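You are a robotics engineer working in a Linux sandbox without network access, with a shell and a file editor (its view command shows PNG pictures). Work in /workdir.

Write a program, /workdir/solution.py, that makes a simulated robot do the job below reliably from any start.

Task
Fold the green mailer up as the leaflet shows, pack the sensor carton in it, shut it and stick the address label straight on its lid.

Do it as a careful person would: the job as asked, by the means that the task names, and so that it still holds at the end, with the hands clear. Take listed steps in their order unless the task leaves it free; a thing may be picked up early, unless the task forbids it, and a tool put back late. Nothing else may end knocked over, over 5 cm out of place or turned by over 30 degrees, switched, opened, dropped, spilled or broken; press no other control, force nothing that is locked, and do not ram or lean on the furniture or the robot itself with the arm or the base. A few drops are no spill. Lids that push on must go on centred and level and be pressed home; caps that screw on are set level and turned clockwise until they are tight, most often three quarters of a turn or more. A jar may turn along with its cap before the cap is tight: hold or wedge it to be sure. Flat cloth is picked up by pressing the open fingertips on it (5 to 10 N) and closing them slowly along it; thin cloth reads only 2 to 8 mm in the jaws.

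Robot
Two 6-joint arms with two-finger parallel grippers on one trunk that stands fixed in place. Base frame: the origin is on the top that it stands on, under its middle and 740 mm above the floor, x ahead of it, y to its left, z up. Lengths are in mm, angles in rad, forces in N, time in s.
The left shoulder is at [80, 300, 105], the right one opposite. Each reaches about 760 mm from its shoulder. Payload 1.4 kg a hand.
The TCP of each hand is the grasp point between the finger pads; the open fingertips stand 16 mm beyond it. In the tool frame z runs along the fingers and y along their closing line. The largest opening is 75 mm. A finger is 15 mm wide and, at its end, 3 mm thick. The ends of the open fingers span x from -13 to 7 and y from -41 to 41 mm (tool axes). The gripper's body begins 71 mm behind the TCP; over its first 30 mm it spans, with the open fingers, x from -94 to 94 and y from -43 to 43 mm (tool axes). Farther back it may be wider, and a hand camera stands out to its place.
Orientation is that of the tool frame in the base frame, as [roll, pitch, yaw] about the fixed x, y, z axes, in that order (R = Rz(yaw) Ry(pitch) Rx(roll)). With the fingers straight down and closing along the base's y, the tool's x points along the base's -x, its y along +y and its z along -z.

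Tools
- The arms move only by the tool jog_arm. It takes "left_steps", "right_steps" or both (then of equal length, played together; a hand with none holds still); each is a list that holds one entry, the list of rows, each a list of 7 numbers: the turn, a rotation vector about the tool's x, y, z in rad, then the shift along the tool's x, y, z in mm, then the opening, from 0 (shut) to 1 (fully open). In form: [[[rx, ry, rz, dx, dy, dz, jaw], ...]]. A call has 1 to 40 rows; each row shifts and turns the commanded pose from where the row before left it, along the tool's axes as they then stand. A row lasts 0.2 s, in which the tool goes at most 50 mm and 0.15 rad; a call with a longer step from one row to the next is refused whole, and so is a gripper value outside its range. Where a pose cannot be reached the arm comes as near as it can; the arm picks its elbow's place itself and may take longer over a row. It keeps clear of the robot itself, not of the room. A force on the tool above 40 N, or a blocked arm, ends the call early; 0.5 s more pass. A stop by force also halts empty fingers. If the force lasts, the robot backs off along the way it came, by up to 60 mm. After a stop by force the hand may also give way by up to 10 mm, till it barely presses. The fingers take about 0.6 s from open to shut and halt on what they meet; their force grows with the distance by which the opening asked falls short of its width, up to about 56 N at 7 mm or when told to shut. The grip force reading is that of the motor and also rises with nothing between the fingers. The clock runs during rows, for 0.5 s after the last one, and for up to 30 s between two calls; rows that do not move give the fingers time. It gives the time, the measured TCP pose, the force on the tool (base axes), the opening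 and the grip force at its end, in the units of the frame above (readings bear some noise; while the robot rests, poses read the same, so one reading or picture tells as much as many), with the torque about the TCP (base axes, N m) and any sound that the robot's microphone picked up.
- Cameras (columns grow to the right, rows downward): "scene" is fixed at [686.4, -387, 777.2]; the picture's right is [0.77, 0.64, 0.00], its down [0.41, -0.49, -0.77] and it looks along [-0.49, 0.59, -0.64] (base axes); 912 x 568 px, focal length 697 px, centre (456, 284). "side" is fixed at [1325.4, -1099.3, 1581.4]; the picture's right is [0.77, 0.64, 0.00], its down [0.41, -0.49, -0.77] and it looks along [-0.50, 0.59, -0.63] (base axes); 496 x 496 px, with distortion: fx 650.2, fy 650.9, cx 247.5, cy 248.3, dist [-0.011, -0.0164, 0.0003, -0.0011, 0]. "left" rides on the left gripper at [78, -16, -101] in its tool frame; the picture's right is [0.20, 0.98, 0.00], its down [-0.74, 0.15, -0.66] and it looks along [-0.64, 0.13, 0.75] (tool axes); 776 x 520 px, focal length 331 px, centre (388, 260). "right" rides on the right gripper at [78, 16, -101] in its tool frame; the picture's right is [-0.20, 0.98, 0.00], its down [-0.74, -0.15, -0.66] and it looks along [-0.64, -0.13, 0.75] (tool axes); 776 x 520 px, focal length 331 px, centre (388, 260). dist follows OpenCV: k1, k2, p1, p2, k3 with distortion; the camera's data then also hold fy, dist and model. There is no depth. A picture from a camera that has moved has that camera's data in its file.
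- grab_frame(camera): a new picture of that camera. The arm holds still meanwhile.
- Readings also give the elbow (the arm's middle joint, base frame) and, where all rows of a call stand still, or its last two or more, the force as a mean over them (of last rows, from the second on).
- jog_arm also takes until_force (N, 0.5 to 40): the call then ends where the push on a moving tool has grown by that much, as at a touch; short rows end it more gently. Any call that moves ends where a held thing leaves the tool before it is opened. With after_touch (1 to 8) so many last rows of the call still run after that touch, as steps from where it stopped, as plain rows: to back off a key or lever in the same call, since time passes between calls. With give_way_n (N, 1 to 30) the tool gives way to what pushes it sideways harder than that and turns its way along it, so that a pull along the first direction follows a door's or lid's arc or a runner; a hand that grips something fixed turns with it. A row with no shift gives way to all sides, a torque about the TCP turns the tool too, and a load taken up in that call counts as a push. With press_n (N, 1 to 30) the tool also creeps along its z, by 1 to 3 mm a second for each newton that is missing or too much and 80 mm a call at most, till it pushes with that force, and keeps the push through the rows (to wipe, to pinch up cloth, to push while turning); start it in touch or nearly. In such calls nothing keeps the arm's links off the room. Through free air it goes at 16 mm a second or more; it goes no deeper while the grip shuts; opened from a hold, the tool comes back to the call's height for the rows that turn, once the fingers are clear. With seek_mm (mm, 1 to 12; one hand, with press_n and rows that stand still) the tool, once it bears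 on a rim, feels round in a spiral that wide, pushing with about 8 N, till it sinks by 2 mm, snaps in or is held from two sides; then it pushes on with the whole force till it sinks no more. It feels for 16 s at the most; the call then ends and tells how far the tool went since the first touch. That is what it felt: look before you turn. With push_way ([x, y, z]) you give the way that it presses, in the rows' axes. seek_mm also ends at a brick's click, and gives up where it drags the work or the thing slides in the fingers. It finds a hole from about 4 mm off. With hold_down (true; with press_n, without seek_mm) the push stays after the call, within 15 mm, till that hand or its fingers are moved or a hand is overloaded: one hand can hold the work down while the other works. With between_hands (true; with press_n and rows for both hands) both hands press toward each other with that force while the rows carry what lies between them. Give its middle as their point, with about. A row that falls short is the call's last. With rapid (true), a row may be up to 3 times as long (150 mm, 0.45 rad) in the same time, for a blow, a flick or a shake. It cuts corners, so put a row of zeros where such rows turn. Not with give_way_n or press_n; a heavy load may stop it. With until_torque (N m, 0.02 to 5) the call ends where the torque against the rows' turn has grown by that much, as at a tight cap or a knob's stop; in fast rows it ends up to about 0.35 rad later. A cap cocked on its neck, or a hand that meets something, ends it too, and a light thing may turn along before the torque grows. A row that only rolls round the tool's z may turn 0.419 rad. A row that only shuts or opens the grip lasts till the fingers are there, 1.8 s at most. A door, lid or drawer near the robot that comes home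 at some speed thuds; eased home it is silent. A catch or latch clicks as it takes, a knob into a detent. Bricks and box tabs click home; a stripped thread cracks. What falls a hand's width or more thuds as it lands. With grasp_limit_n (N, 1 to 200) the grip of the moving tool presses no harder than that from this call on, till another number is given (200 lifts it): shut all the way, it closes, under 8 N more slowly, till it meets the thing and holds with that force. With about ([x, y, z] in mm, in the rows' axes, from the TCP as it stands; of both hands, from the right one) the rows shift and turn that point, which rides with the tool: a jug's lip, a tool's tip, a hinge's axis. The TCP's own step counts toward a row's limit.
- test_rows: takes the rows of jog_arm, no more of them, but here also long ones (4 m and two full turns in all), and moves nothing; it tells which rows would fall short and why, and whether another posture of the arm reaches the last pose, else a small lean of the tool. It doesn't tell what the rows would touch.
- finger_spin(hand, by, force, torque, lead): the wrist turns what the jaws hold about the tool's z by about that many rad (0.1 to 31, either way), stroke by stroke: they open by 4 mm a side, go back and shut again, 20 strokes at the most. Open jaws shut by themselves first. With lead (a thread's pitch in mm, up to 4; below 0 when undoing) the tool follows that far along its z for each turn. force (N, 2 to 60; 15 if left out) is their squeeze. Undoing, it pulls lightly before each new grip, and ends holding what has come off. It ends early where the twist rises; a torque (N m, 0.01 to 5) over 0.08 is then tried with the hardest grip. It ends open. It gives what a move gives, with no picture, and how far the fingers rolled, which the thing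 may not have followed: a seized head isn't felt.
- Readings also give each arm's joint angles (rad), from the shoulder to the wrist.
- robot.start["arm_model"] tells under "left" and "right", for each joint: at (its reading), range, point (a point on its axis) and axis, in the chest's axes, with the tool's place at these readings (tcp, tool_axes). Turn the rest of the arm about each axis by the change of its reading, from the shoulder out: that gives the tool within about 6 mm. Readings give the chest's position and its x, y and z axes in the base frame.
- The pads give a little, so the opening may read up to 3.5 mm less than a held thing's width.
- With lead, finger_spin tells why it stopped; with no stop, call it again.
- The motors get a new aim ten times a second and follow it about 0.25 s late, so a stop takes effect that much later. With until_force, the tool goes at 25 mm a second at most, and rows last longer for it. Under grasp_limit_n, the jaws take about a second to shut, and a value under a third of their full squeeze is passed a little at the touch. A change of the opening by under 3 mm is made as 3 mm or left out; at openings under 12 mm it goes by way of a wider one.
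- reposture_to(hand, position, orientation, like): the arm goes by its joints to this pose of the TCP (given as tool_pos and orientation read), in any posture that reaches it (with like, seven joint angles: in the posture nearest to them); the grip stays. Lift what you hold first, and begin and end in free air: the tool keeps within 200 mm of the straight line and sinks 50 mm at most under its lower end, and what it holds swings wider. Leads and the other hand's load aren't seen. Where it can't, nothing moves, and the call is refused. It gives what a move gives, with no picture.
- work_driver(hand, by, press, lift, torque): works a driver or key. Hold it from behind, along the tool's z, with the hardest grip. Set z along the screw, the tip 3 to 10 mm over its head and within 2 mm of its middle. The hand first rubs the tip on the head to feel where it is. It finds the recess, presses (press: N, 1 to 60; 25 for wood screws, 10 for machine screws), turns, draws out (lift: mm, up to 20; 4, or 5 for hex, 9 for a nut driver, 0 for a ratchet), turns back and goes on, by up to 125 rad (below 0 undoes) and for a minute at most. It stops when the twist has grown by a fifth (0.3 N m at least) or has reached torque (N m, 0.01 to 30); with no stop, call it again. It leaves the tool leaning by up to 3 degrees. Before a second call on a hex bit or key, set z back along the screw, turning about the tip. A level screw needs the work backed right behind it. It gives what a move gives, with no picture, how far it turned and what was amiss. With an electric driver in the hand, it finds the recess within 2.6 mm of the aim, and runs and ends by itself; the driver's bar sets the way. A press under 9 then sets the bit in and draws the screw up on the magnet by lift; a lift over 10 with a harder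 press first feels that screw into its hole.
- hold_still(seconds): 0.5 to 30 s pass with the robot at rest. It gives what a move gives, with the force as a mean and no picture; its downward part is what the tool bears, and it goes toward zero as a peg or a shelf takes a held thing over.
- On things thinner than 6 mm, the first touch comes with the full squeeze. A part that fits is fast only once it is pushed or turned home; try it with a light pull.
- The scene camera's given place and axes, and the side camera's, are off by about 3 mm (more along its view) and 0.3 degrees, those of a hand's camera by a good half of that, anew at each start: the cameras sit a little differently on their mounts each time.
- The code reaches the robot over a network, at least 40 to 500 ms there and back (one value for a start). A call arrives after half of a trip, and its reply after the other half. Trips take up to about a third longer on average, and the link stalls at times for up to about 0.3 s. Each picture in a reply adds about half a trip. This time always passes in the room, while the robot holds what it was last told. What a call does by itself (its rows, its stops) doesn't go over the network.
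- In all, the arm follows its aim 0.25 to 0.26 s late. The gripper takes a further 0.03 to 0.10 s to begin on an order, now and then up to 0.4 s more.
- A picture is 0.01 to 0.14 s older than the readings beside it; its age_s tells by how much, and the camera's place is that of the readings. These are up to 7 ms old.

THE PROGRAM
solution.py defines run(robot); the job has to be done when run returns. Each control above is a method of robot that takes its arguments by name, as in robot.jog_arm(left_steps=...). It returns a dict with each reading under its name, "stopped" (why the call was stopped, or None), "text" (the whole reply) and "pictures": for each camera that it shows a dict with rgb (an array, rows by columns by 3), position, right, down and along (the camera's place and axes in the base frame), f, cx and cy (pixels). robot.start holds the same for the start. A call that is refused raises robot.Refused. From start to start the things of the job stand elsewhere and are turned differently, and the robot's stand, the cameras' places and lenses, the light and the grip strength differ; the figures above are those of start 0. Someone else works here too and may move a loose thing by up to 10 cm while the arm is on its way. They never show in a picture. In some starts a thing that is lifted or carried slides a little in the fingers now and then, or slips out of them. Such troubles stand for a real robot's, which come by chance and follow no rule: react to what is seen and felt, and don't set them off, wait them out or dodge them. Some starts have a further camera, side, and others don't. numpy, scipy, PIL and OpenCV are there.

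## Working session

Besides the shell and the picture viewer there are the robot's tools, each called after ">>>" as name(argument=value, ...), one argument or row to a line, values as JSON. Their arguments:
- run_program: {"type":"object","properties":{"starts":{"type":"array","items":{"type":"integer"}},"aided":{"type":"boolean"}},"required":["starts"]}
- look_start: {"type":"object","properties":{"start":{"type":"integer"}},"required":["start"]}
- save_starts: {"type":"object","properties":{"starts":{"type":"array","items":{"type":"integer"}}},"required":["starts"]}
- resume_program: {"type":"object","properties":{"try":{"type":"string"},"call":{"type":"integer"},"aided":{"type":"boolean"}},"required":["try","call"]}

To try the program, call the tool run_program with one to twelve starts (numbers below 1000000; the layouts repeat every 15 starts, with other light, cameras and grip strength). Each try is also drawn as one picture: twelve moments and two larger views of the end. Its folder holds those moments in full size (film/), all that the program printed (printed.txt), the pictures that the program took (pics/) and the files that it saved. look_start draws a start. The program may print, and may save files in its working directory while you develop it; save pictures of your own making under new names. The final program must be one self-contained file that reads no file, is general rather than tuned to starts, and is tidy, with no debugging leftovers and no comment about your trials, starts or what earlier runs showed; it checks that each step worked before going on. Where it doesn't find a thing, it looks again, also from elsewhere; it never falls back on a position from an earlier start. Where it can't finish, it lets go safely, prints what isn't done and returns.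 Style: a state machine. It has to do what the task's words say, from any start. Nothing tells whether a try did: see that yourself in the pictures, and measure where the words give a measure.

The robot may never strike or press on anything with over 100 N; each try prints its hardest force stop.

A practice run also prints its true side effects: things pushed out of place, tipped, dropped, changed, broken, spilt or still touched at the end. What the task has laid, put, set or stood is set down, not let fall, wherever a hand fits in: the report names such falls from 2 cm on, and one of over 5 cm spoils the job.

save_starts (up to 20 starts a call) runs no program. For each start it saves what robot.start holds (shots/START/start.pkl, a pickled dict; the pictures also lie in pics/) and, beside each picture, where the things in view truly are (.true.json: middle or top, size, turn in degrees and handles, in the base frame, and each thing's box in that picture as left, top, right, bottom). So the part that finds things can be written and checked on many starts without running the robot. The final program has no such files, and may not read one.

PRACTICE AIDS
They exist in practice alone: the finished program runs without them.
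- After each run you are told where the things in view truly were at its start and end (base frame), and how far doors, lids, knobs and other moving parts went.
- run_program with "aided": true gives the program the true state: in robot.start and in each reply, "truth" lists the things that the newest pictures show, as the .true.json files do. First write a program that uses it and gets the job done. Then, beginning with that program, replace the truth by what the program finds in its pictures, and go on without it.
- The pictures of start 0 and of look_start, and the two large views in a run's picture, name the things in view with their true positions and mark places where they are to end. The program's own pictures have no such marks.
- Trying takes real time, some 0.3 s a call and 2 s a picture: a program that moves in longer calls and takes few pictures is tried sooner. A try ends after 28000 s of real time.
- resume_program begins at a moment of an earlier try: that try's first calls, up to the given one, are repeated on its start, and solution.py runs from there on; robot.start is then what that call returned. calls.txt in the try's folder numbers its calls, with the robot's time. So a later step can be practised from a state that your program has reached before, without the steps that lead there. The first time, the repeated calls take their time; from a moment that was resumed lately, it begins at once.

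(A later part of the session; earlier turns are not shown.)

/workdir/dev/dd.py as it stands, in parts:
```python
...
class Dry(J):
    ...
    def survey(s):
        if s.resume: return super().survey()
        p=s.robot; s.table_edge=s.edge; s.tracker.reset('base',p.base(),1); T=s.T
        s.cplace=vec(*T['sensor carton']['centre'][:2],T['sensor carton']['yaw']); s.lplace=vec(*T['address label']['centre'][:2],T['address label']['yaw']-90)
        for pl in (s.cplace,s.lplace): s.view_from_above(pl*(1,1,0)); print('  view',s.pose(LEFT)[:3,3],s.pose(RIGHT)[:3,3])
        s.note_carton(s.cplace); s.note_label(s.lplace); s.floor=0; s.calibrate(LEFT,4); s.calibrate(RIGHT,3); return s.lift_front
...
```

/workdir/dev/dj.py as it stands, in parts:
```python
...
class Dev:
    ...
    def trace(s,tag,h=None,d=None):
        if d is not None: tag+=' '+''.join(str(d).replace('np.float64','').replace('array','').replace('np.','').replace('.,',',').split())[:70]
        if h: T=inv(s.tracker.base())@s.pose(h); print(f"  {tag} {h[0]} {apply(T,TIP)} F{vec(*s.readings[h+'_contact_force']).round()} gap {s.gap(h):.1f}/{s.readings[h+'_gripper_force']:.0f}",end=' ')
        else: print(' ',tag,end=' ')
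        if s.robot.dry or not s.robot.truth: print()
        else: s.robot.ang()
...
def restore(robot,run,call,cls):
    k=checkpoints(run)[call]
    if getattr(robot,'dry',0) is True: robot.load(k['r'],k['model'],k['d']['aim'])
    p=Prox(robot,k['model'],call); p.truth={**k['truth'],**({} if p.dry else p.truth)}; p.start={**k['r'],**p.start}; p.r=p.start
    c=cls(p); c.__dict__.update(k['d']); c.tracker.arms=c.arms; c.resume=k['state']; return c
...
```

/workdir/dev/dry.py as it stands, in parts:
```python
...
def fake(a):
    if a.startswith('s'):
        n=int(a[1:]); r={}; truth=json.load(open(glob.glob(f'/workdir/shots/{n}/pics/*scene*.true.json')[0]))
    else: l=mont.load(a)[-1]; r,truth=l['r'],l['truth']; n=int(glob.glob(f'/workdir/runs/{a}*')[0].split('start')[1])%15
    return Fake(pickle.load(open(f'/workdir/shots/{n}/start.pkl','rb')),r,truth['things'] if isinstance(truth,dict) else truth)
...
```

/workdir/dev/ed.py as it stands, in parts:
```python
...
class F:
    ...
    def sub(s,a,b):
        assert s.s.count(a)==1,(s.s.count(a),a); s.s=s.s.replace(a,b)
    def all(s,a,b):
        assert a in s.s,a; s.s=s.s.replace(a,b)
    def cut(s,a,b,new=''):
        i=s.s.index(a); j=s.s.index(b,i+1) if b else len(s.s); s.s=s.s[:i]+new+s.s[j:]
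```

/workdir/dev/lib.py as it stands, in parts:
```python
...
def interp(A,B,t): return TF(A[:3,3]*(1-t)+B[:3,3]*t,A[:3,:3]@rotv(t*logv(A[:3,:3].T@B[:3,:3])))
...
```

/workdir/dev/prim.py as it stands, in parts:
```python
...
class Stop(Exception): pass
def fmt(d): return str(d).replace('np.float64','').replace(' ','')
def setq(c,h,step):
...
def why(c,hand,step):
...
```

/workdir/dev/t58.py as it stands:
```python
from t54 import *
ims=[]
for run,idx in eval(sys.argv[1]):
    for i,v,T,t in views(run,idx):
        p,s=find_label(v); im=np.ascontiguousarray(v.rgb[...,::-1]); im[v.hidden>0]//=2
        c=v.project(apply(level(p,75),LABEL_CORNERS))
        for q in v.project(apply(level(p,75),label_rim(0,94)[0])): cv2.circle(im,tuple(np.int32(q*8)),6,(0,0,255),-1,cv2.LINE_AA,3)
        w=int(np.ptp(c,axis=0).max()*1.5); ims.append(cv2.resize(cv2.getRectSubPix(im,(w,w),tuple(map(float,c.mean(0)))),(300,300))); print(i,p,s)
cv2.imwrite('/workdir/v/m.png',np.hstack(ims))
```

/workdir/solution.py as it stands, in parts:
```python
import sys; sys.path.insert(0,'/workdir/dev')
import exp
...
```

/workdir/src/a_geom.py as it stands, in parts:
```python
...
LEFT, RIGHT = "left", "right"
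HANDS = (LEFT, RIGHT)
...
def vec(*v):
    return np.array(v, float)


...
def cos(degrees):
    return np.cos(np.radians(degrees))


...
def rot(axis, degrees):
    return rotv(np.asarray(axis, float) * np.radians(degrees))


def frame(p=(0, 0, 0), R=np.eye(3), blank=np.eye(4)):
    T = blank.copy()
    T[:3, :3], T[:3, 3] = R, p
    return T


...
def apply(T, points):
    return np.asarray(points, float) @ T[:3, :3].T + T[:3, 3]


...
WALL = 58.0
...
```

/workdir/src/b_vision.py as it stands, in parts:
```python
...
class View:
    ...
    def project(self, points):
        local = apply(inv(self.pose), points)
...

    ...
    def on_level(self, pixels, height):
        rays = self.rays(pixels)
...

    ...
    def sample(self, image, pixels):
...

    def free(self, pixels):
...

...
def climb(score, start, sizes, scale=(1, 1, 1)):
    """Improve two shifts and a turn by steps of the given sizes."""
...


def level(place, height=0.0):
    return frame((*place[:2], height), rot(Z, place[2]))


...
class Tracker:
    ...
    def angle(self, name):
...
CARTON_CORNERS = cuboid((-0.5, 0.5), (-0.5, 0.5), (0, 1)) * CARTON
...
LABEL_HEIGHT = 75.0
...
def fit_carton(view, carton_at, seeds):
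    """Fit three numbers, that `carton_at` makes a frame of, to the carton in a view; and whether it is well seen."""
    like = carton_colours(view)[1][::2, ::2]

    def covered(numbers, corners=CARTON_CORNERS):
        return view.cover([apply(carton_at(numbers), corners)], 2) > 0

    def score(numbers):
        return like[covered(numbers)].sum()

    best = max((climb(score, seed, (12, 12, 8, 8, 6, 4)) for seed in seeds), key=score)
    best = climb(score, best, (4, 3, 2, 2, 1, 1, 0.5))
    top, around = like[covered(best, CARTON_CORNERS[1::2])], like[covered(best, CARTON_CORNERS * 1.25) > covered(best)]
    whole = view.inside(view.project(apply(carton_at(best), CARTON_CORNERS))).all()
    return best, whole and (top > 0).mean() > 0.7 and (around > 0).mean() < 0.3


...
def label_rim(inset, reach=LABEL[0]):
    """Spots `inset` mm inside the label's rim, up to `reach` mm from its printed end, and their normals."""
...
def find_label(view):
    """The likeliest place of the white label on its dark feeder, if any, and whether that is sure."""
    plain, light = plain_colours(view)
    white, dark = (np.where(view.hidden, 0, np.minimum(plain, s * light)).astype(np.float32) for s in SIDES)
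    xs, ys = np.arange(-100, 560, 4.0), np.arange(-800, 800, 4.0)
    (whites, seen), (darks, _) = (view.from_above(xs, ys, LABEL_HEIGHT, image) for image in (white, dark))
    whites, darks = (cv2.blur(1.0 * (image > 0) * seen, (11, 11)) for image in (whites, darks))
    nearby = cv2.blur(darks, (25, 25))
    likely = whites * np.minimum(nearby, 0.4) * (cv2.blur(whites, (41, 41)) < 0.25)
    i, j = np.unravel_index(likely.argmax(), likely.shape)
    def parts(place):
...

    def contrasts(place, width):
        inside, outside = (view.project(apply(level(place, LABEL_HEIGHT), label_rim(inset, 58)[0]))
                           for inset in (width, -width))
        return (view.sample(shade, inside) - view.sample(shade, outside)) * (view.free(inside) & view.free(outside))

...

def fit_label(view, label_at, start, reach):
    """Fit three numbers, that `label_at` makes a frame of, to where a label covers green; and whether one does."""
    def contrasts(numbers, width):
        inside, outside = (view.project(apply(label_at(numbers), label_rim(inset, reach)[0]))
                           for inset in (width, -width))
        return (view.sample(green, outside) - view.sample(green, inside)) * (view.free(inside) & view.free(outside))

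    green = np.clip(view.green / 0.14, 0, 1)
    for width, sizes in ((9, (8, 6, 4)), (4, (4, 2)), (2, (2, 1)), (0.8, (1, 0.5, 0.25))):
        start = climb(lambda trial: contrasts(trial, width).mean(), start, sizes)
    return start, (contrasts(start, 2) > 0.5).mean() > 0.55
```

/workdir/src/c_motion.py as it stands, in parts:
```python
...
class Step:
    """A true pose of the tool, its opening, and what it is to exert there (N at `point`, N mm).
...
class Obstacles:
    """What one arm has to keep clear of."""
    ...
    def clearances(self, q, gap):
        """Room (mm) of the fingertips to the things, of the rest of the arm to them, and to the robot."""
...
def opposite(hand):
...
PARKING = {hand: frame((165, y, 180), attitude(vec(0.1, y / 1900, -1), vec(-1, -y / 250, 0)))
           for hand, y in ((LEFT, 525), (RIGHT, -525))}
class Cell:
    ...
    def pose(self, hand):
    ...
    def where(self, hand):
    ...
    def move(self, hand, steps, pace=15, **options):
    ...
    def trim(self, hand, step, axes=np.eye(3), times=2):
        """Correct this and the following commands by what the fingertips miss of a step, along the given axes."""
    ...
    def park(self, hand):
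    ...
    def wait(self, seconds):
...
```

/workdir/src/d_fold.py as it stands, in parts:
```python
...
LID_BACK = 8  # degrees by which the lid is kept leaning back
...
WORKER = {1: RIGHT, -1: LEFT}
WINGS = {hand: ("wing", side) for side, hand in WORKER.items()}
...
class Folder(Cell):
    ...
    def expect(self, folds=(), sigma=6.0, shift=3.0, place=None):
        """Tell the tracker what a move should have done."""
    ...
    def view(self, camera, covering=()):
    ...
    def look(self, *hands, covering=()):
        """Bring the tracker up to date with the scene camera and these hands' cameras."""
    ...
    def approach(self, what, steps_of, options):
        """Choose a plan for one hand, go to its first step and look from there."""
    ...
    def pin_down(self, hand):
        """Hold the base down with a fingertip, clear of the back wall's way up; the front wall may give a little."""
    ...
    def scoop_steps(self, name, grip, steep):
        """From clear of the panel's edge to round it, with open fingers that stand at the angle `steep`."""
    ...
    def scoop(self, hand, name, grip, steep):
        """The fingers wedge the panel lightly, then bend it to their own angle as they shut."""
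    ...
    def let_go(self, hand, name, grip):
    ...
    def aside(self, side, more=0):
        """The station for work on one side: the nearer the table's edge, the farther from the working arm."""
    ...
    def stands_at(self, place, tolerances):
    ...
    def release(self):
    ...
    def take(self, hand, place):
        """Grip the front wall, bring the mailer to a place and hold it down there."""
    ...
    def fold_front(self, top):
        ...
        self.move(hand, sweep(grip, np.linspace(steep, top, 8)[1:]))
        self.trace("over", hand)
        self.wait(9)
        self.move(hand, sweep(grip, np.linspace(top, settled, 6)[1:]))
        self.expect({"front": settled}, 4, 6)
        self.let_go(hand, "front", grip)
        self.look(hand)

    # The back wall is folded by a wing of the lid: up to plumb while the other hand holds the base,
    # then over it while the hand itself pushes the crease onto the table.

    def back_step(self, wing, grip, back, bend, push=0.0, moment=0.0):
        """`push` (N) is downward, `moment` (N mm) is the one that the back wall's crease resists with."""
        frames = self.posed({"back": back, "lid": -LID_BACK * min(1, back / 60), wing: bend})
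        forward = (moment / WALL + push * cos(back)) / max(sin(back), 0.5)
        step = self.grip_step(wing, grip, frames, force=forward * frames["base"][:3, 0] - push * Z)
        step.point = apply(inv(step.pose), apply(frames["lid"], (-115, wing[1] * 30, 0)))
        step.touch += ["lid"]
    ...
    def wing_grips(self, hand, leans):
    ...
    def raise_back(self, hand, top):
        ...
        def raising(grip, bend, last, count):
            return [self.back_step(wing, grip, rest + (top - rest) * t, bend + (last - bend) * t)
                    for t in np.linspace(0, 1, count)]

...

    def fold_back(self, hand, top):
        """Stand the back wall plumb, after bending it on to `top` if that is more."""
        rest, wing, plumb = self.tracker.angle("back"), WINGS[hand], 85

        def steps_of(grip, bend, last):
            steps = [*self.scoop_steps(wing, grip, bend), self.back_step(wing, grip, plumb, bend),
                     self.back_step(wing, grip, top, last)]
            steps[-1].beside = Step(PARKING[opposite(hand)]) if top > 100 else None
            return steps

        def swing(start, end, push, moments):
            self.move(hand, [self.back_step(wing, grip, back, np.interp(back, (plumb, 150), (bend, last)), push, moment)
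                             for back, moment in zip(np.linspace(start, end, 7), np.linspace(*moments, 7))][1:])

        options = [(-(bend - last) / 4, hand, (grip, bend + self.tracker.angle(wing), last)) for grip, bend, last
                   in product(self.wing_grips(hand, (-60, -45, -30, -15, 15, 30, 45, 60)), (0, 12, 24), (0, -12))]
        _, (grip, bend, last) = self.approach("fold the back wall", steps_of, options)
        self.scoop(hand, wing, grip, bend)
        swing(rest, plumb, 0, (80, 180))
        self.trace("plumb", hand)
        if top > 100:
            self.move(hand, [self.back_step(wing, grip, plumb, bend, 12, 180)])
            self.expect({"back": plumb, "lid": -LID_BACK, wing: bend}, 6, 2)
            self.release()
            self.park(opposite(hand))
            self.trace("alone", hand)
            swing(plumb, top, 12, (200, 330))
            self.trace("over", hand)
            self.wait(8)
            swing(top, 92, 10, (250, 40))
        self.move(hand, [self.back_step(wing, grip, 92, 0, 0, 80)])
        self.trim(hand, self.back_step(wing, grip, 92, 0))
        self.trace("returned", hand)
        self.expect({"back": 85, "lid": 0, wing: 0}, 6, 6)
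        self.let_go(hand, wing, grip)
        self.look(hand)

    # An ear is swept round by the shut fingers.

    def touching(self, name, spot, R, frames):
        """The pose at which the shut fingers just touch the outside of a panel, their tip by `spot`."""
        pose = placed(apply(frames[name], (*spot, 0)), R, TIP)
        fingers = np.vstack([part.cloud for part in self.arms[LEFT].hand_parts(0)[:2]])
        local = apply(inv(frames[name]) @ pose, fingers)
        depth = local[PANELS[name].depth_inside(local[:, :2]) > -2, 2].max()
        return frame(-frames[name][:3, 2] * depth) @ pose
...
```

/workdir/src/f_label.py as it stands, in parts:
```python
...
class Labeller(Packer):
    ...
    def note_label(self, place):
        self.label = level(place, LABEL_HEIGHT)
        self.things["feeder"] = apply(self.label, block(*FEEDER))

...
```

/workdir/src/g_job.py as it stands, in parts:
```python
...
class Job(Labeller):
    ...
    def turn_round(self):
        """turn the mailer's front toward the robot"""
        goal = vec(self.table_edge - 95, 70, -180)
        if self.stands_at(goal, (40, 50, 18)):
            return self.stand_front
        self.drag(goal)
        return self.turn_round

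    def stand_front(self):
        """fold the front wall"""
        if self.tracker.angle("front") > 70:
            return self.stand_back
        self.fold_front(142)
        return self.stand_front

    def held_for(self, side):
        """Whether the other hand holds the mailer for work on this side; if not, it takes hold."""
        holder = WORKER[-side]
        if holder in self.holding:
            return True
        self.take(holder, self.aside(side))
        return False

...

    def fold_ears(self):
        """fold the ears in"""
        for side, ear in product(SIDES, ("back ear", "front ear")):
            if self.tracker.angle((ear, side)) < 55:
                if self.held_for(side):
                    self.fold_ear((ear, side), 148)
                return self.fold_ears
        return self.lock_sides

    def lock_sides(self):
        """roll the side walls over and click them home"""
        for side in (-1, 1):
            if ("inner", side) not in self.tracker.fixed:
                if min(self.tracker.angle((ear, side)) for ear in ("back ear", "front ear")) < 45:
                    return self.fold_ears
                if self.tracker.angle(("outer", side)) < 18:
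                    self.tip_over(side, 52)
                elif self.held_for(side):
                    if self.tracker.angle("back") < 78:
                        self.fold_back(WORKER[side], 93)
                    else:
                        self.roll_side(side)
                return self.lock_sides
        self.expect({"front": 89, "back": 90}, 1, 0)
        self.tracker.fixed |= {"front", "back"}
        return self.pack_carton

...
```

```bash
cd /workdir/dev; cat > /tmp/e.py <<'E'
import sys; sys.path.insert(0,'/workdir/dev')
from ed import F
with F('b_vision.py') as f:
    f.sub("""    whole = view.inside(view.project(apply(carton_at(best), CARTON_CORNERS))).all()
    return best, whole and""","""    in_view = view.inside(view.project(apply(carton_at(best), CARTON_CORNERS * (0.6, 1, 1)))).all()
    return best, in_view and""")
    f.cut("    def contrasts(place, width):\n        inside, outside = (view.project(apply(level(place, LABEL_HEIGHT)","def fit_label(",'''    def contrasts(place, height, width):
        inside, outside = (view.project(apply(level(place, height), label_rim(inset, 58)[0]))
                           for inset in (width, -width))
        return (view.sample(shade, inside) - view.sample(shade, outside)) * (view.free(inside) & view.free(outside))

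    def on_rim(place, height):
        place = vec(*view.on_level(view.project(vec(*place[:2], LABEL_HEIGHT)), height)[:2], place[2])
        for width, sizes in ((4, (4, 2)), (2, (2, 1)), (0.8, (1, 0.5, 0.25))):
            place = climb(lambda trial: contrasts(trial, height, width).mean(), place, sizes)
        return place, height

    if likely[i, j] < 0.08:
        return None, False
    place = max((climb(score, vec(xs[i], ys[j], yaw), (16, 12, 8, 8, 4)) for yaw in range(-180, 180, 45)), key=score)
    matching = min((part > 0).sum() / ((part != 0).sum() + 1) for part in parts(place))
    shade, errors = np.log(view.smooth.min(2) + 12), range(-15, 16, 2) if view.camera in HANDS else [0]
    place, height = max((on_rim(place, LABEL_HEIGHT + error) for error in errors),
                        key=lambda fit: contrasts(*fit, 0.8).mean())
    sure = matching > 0.5 and (contrasts(place, height, 2.5) > 0.6).mean() > 0.85
    return (vec(*place, height) if matching > 0.4 else None), sure


''')
    f.sub('''The likeliest place of the white label on its dark feeder, if any,''','''The likeliest place and height of the white label on its dark feeder, if any,''')
    f.sub("return frame((*place[:2], height), rot(Z, place[2]))","return frame((*place[:2], height), rot(Z, place[2]))")
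with F('f_label.py') as f:
    f.sub("self.label = level(place, LABEL_HEIGHT)","self.label = level(place, place[3])")
with F('d_fold.py') as f:
    f.sub("""            return [self.back_step(wing, grip, rest + (top - rest) * t, bend + (last - bend) * t)
""","""            return [self.back_step(wing, grip, rest + (top - rest) * t, bend + (last - bend) * t, 0, 200 * t)
""")
    f.cut("    def fold_back(self, hand, top):","    # An ear is swept",'''    def fold_back(self, hand, top):
        """Stand the back wall plumb, after bending it on to `top` if that is more."""
        rest, wing, held = self.tracker.angle("back"), WINGS[hand], min(top, 112)

        def steps_of(grip, bend, last):
            steps = [*self.scoop_steps(wing, grip, bend), self.back_step(wing, grip, held, bend),
                     self.back_step(wing, grip, top, last)]
            steps[-1].beside = Step(PARKING[opposite(hand)]) if top > held else None
            return steps

        def step(back, slack):
            moment = max(0, 32 + 2 * back - slack)
            push = min(np.interp(back, (70, 110), (3, 12)), max(4, moment / WALL / max(0.01, -cos(back))))
            return self.back_step(wing, grip, back, np.interp(back, (held, 150), (bend, last)), push, moment)

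        options = [(-(bend - last) / 4, hand, (grip, bend + self.tracker.angle(wing), last)) for grip, bend, last
                   in product(self.wing_grips(hand, (-60, -45, -30, -15, 15, 30, 45, 60)), (0, 12, 24), (0, -12))]
        _, (grip, bend, last) = self.approach("fold the back wall", steps_of, options)
        self.scoop(hand, wing, grip, bend)
        self.move(hand, [step(back, 0 if top > held else 90) for back in np.linspace(rest, held, 8)[1:]])
        self.trace("held", hand)
        if top > held:
            self.expect({"back": held, "lid": -LID_BACK, wing: bend}, 6, 2)
            self.release()
            self.park(opposite(hand))
            self.trace("alone", hand)
            self.move(hand, [step(back, 0) for back in np.linspace(held, top, 6)[1:]])
            self.trace("over", hand)
            self.trim(hand, step(top, 0), np.eye(3)[2:])
            self.trace("trimmed", hand)
            self.wait(8)
            self.correction[hand][:] = 0
            self.move(hand, [step(back, 3.5 * (top - back)) for back in np.linspace(top, 94, 7)[1:]])
        self.move(hand, [self.back_step(wing, grip, 94, 0, 0, 80)])
        self.trim(hand, self.back_step(wing, grip, 94, 0))
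        self.trace("returned", hand)
        self.wait(3)
        self.expect({"back": 83, "lid": 0, wing: 0}, 6, 6)
        self.let_go(hand, wing, grip)
        self.look(hand)

''')
    f.sub("""    # The back wall is folded by a wing of the lid: up to plumb while the other hand holds the base,
    # then over it while the hand itself pushes the crease onto the table.""","""    # The back wall is folded by a wing of the lid: up and past plumb while the other hand holds the mailer,
    # then on while the hand itself pushes the crease onto the table.""")
with F('g_job.py') as f:
    f.cut("    def held_for(self, side):","    def fold_ears(self):",'''    def held_for(self, side, aside=0):
        """Whether the other hand holds the mailer for work on this side; if not, it takes hold."""
        holder = WORKER[-side]
        if holder in self.holding:
            return True
        self.take(holder, self.aside(side, aside))
        return False

    def lift_back(self):
        """lift the back wall"""
        self.release()
        if self.tracker.angle("back") > 28:
            return self.stand_back
        if self.stands_at(self.aside(1, 30) - 10 * X, (20, 30, 7)):
            self.pin_down(LEFT)
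            self.raise_back(RIGHT, 85)
        else:
            self.take(LEFT, self.aside(1, 30))
        return self.lift_back

    def stand_back(self):
        """fold the back wall"""
        if self.tracker.angle("back") > 70:
            return self.fold_ears
        if self.held_for(1, 30):
            self.fold_back(RIGHT, 146)
        return self.stand_back

''')
    f.sub("""            return self.stand_back
        self.fold_front(142)""","""            return self.lift_back
        self.fold_front(142)""")
    f.sub("""< 78:
                        self.fold_back(WORKER[side], 93)""","""< 74:
                        self.fold_back(WORKER[side], 94)""")
    f.sub("goal = vec(self.table_edge - 95, 70, -180)","goal = self.aside(1, 30) - 28 * X")
E
python3 /tmp/e.py; sed -i "s/T\['address label'\]\['yaw'\]-90)/T['address label']['yaw']-90,75)/;s/s.view_from_above(pl\*(1,1,0))/s.view_from_above(pl[:3]*(1,1,0))/" dd.py dp.py; python3 t58.py "[('057_6',[5,6,7,13]),('056_0',[10,11,16]),('055_2',[10])]"; ./dds.sh 1 2 0 11
```

```text
5 [121.3 545.2   1.2  84. ] False
6 [117.9 545.2   1.2  86. ] True
7 [118.2 544.4   1.8  84. ] True
13 [128.1 516.9   1.5  88. ] True
10 [148.4 530.8  -1.8  88. ] True
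11 [139.  545.7  -1.5  86. ] True
16 [140.8 551.   -1.8  75. ] True
10 [ 90.2 568.5   0.5  72. ] True
1 slidB7 liftF8 dragM11 foldF1 holdB4 raisB14 takeM11 foldB4 takeM11 foldE6 foldE4 takeM9 foldE6 foldE4 tipM17 takeM11 rollA8 tipM15 takeM5 rollA8 packC1 creaW1 foldT6 presL17 takeL10 pinL10 presL14 <Done.> <robot s 649.4000000000001 cpu 63>
2 slidB13 liftF12 liftF13 dragM14 foldF1 holdB5 raisB14 takeM1 foldB8 takeM7 foldE6 foldE3 takeM8 foldE6 foldE3 tipM9 takeM7 rollA9 tipM15 takeM1 rollA8 packC1 creaW1 foldT6 presL18 takeL11 pinL11 presL12 <Done.> <robot s 631.8000000000001 cpu 57>
0 slidB20 liftF10 dragM1 foldF1 holdB4 raisB14 takeM11 foldB4 takeM11 foldE6 foldE4 takeM9 foldE6 foldE4 tipM17 takeM11 rollA8 tipM15 takeM5 rollA8 packC1 creaW1 foldT6 presL17 takeL10 pinL10 presL14 <Done.> <robot s 633.8000000000001 cpu 41>
11 slidB8 liftF11 liftF13 dragM7 foldF2 holdB4 raisB14 takeM6 foldB6 takeM7 foldE6 foldE3 takeM8 foldE6 foldE3 tipM12 takeM7 rollA8 tipM16 takeM1 rollA8 packC1 creaW1 foldT6 presL18 takeL11 pinL11 presL12 <Done.> <robot s 654.0 cpu 36>
```

```bash
cd /workdir/dev; cat > /tmp/a.py <<'E'
import sys; sys.path.insert(0,'/workdir/dev')
from dd import *
import prim
f=dry.fake('s0'); c=restore(f,'057_start0',369,Dry)
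ob=Obstacles(c,RIGHT,other=c.where(LEFT)); q,g=c.where(RIGHT); print(ob.clearances(q,g),c.holding.keys(),q,c.parking[RIGHT],ob.clearances(c.parking[RIGHT],g))
print(prim.why(c,RIGHT,Step(c.pose(RIGHT),g)))
for sh in (20,45,80,110):
    for nm,d in (('up',Z),('back',-c.pose(RIGHT)[:3,2]),('y',-Y),('x',X)): print(sh,nm,prim.why(c,RIGHT,Step(frame(sh*d)@c.pose(RIGHT),g)),end=' | ')
    print()
E
python3 /tmp/a.py | sed 's/np.float64//g;s/\([0-9]\.[0-9]\)[0-9]*/\1/g'
```

```text
((24.1), (2.2), (11.8)) dict_keys(['left']) [0.8 0.3 1.6 1.2 1.7 0.8] [-1.1 -0.2  1.7  1.3  1.6  0. ] ((164.5), (112.6), (67.5))
((4.5), 'rootA/TU')
20 up ((4.7), 'rootA/TU') | 20 back ((4.8), 'rootA/TU') | 20 y ((4.6), 'rootA/TU') | 20 x ((-0.6), 'rootA/TU') | 
45 up ((4.3), 'rootA/TU') | 45 back ((5.9), 'rootA/TU') | 45 y ((7.9), 'rootA/LI') | 45 x ((-13.4), 'rail/TU') | 
80 up ((-1.9), 'j3') | 80 back ((-1.0), 'j3') | 80 y ((18.9), 'rail/w+') | 80 x ((-13.4), 'link3') | 
110 up ((-10.5), 'j3') | 110 back ((-8.8), 'j3') | 110 y ((21.9), 'j3') | 110 x ((-13.7), 'rail/LI') | 
```

```bash
cd /workdir; wc -l src/*.py; ls dev; ls runs | tail -12
```

```text
   348 src/a_geom.py
   532 src/b_vision.py
   339 src/c_motion.py
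   611 src/d_fold.py
   249 src/e_pack.py
   129 src/f_label.py
   200 src/g_job.py
  2408 total
__pycache__
cal.pkl
cal.py
dd.py
dds.sh
des.py
dj.py
dp.py
dry.py
ed.py
exp.py
flat.py
h.py
hand.py
lib.py
mont.py
o1.txt
o2.txt
old_a_geom.txt
old_b_vision.txt
old_dj.txt
old_e_pack_f2.txt
old_e_pack_squeeze.txt
old_e_pack_wedge.txt
prim.py
t1.py
t10.py
t11.py
t12.py
t2.py
t20.py
t21.py
t22.py
t23.py
t24.py
t25.py
t3.py
t30.py
t31.py
t32.py
t4.py
t40.py
t41.py
t42.py
t43.py
t44.py
t45.py
t46.py
t47.py
t48.py
t5.py
t50.py
t51.py
t52.py
t53.py
t54.py
t55.py
t56.py
t57.py
t58.py
t6.py
t7.py
t8.py
t9.py
tf.py
tf0.py
tf2.py
tr.sh
tv.py
tv2.py
tvd.py
tvp.py
052_start1
053_start1
054_start1
055_start0
055_start2
055_start6
056_start0
056_start1
057_start0
057_start1
057_start2
057_start6
```

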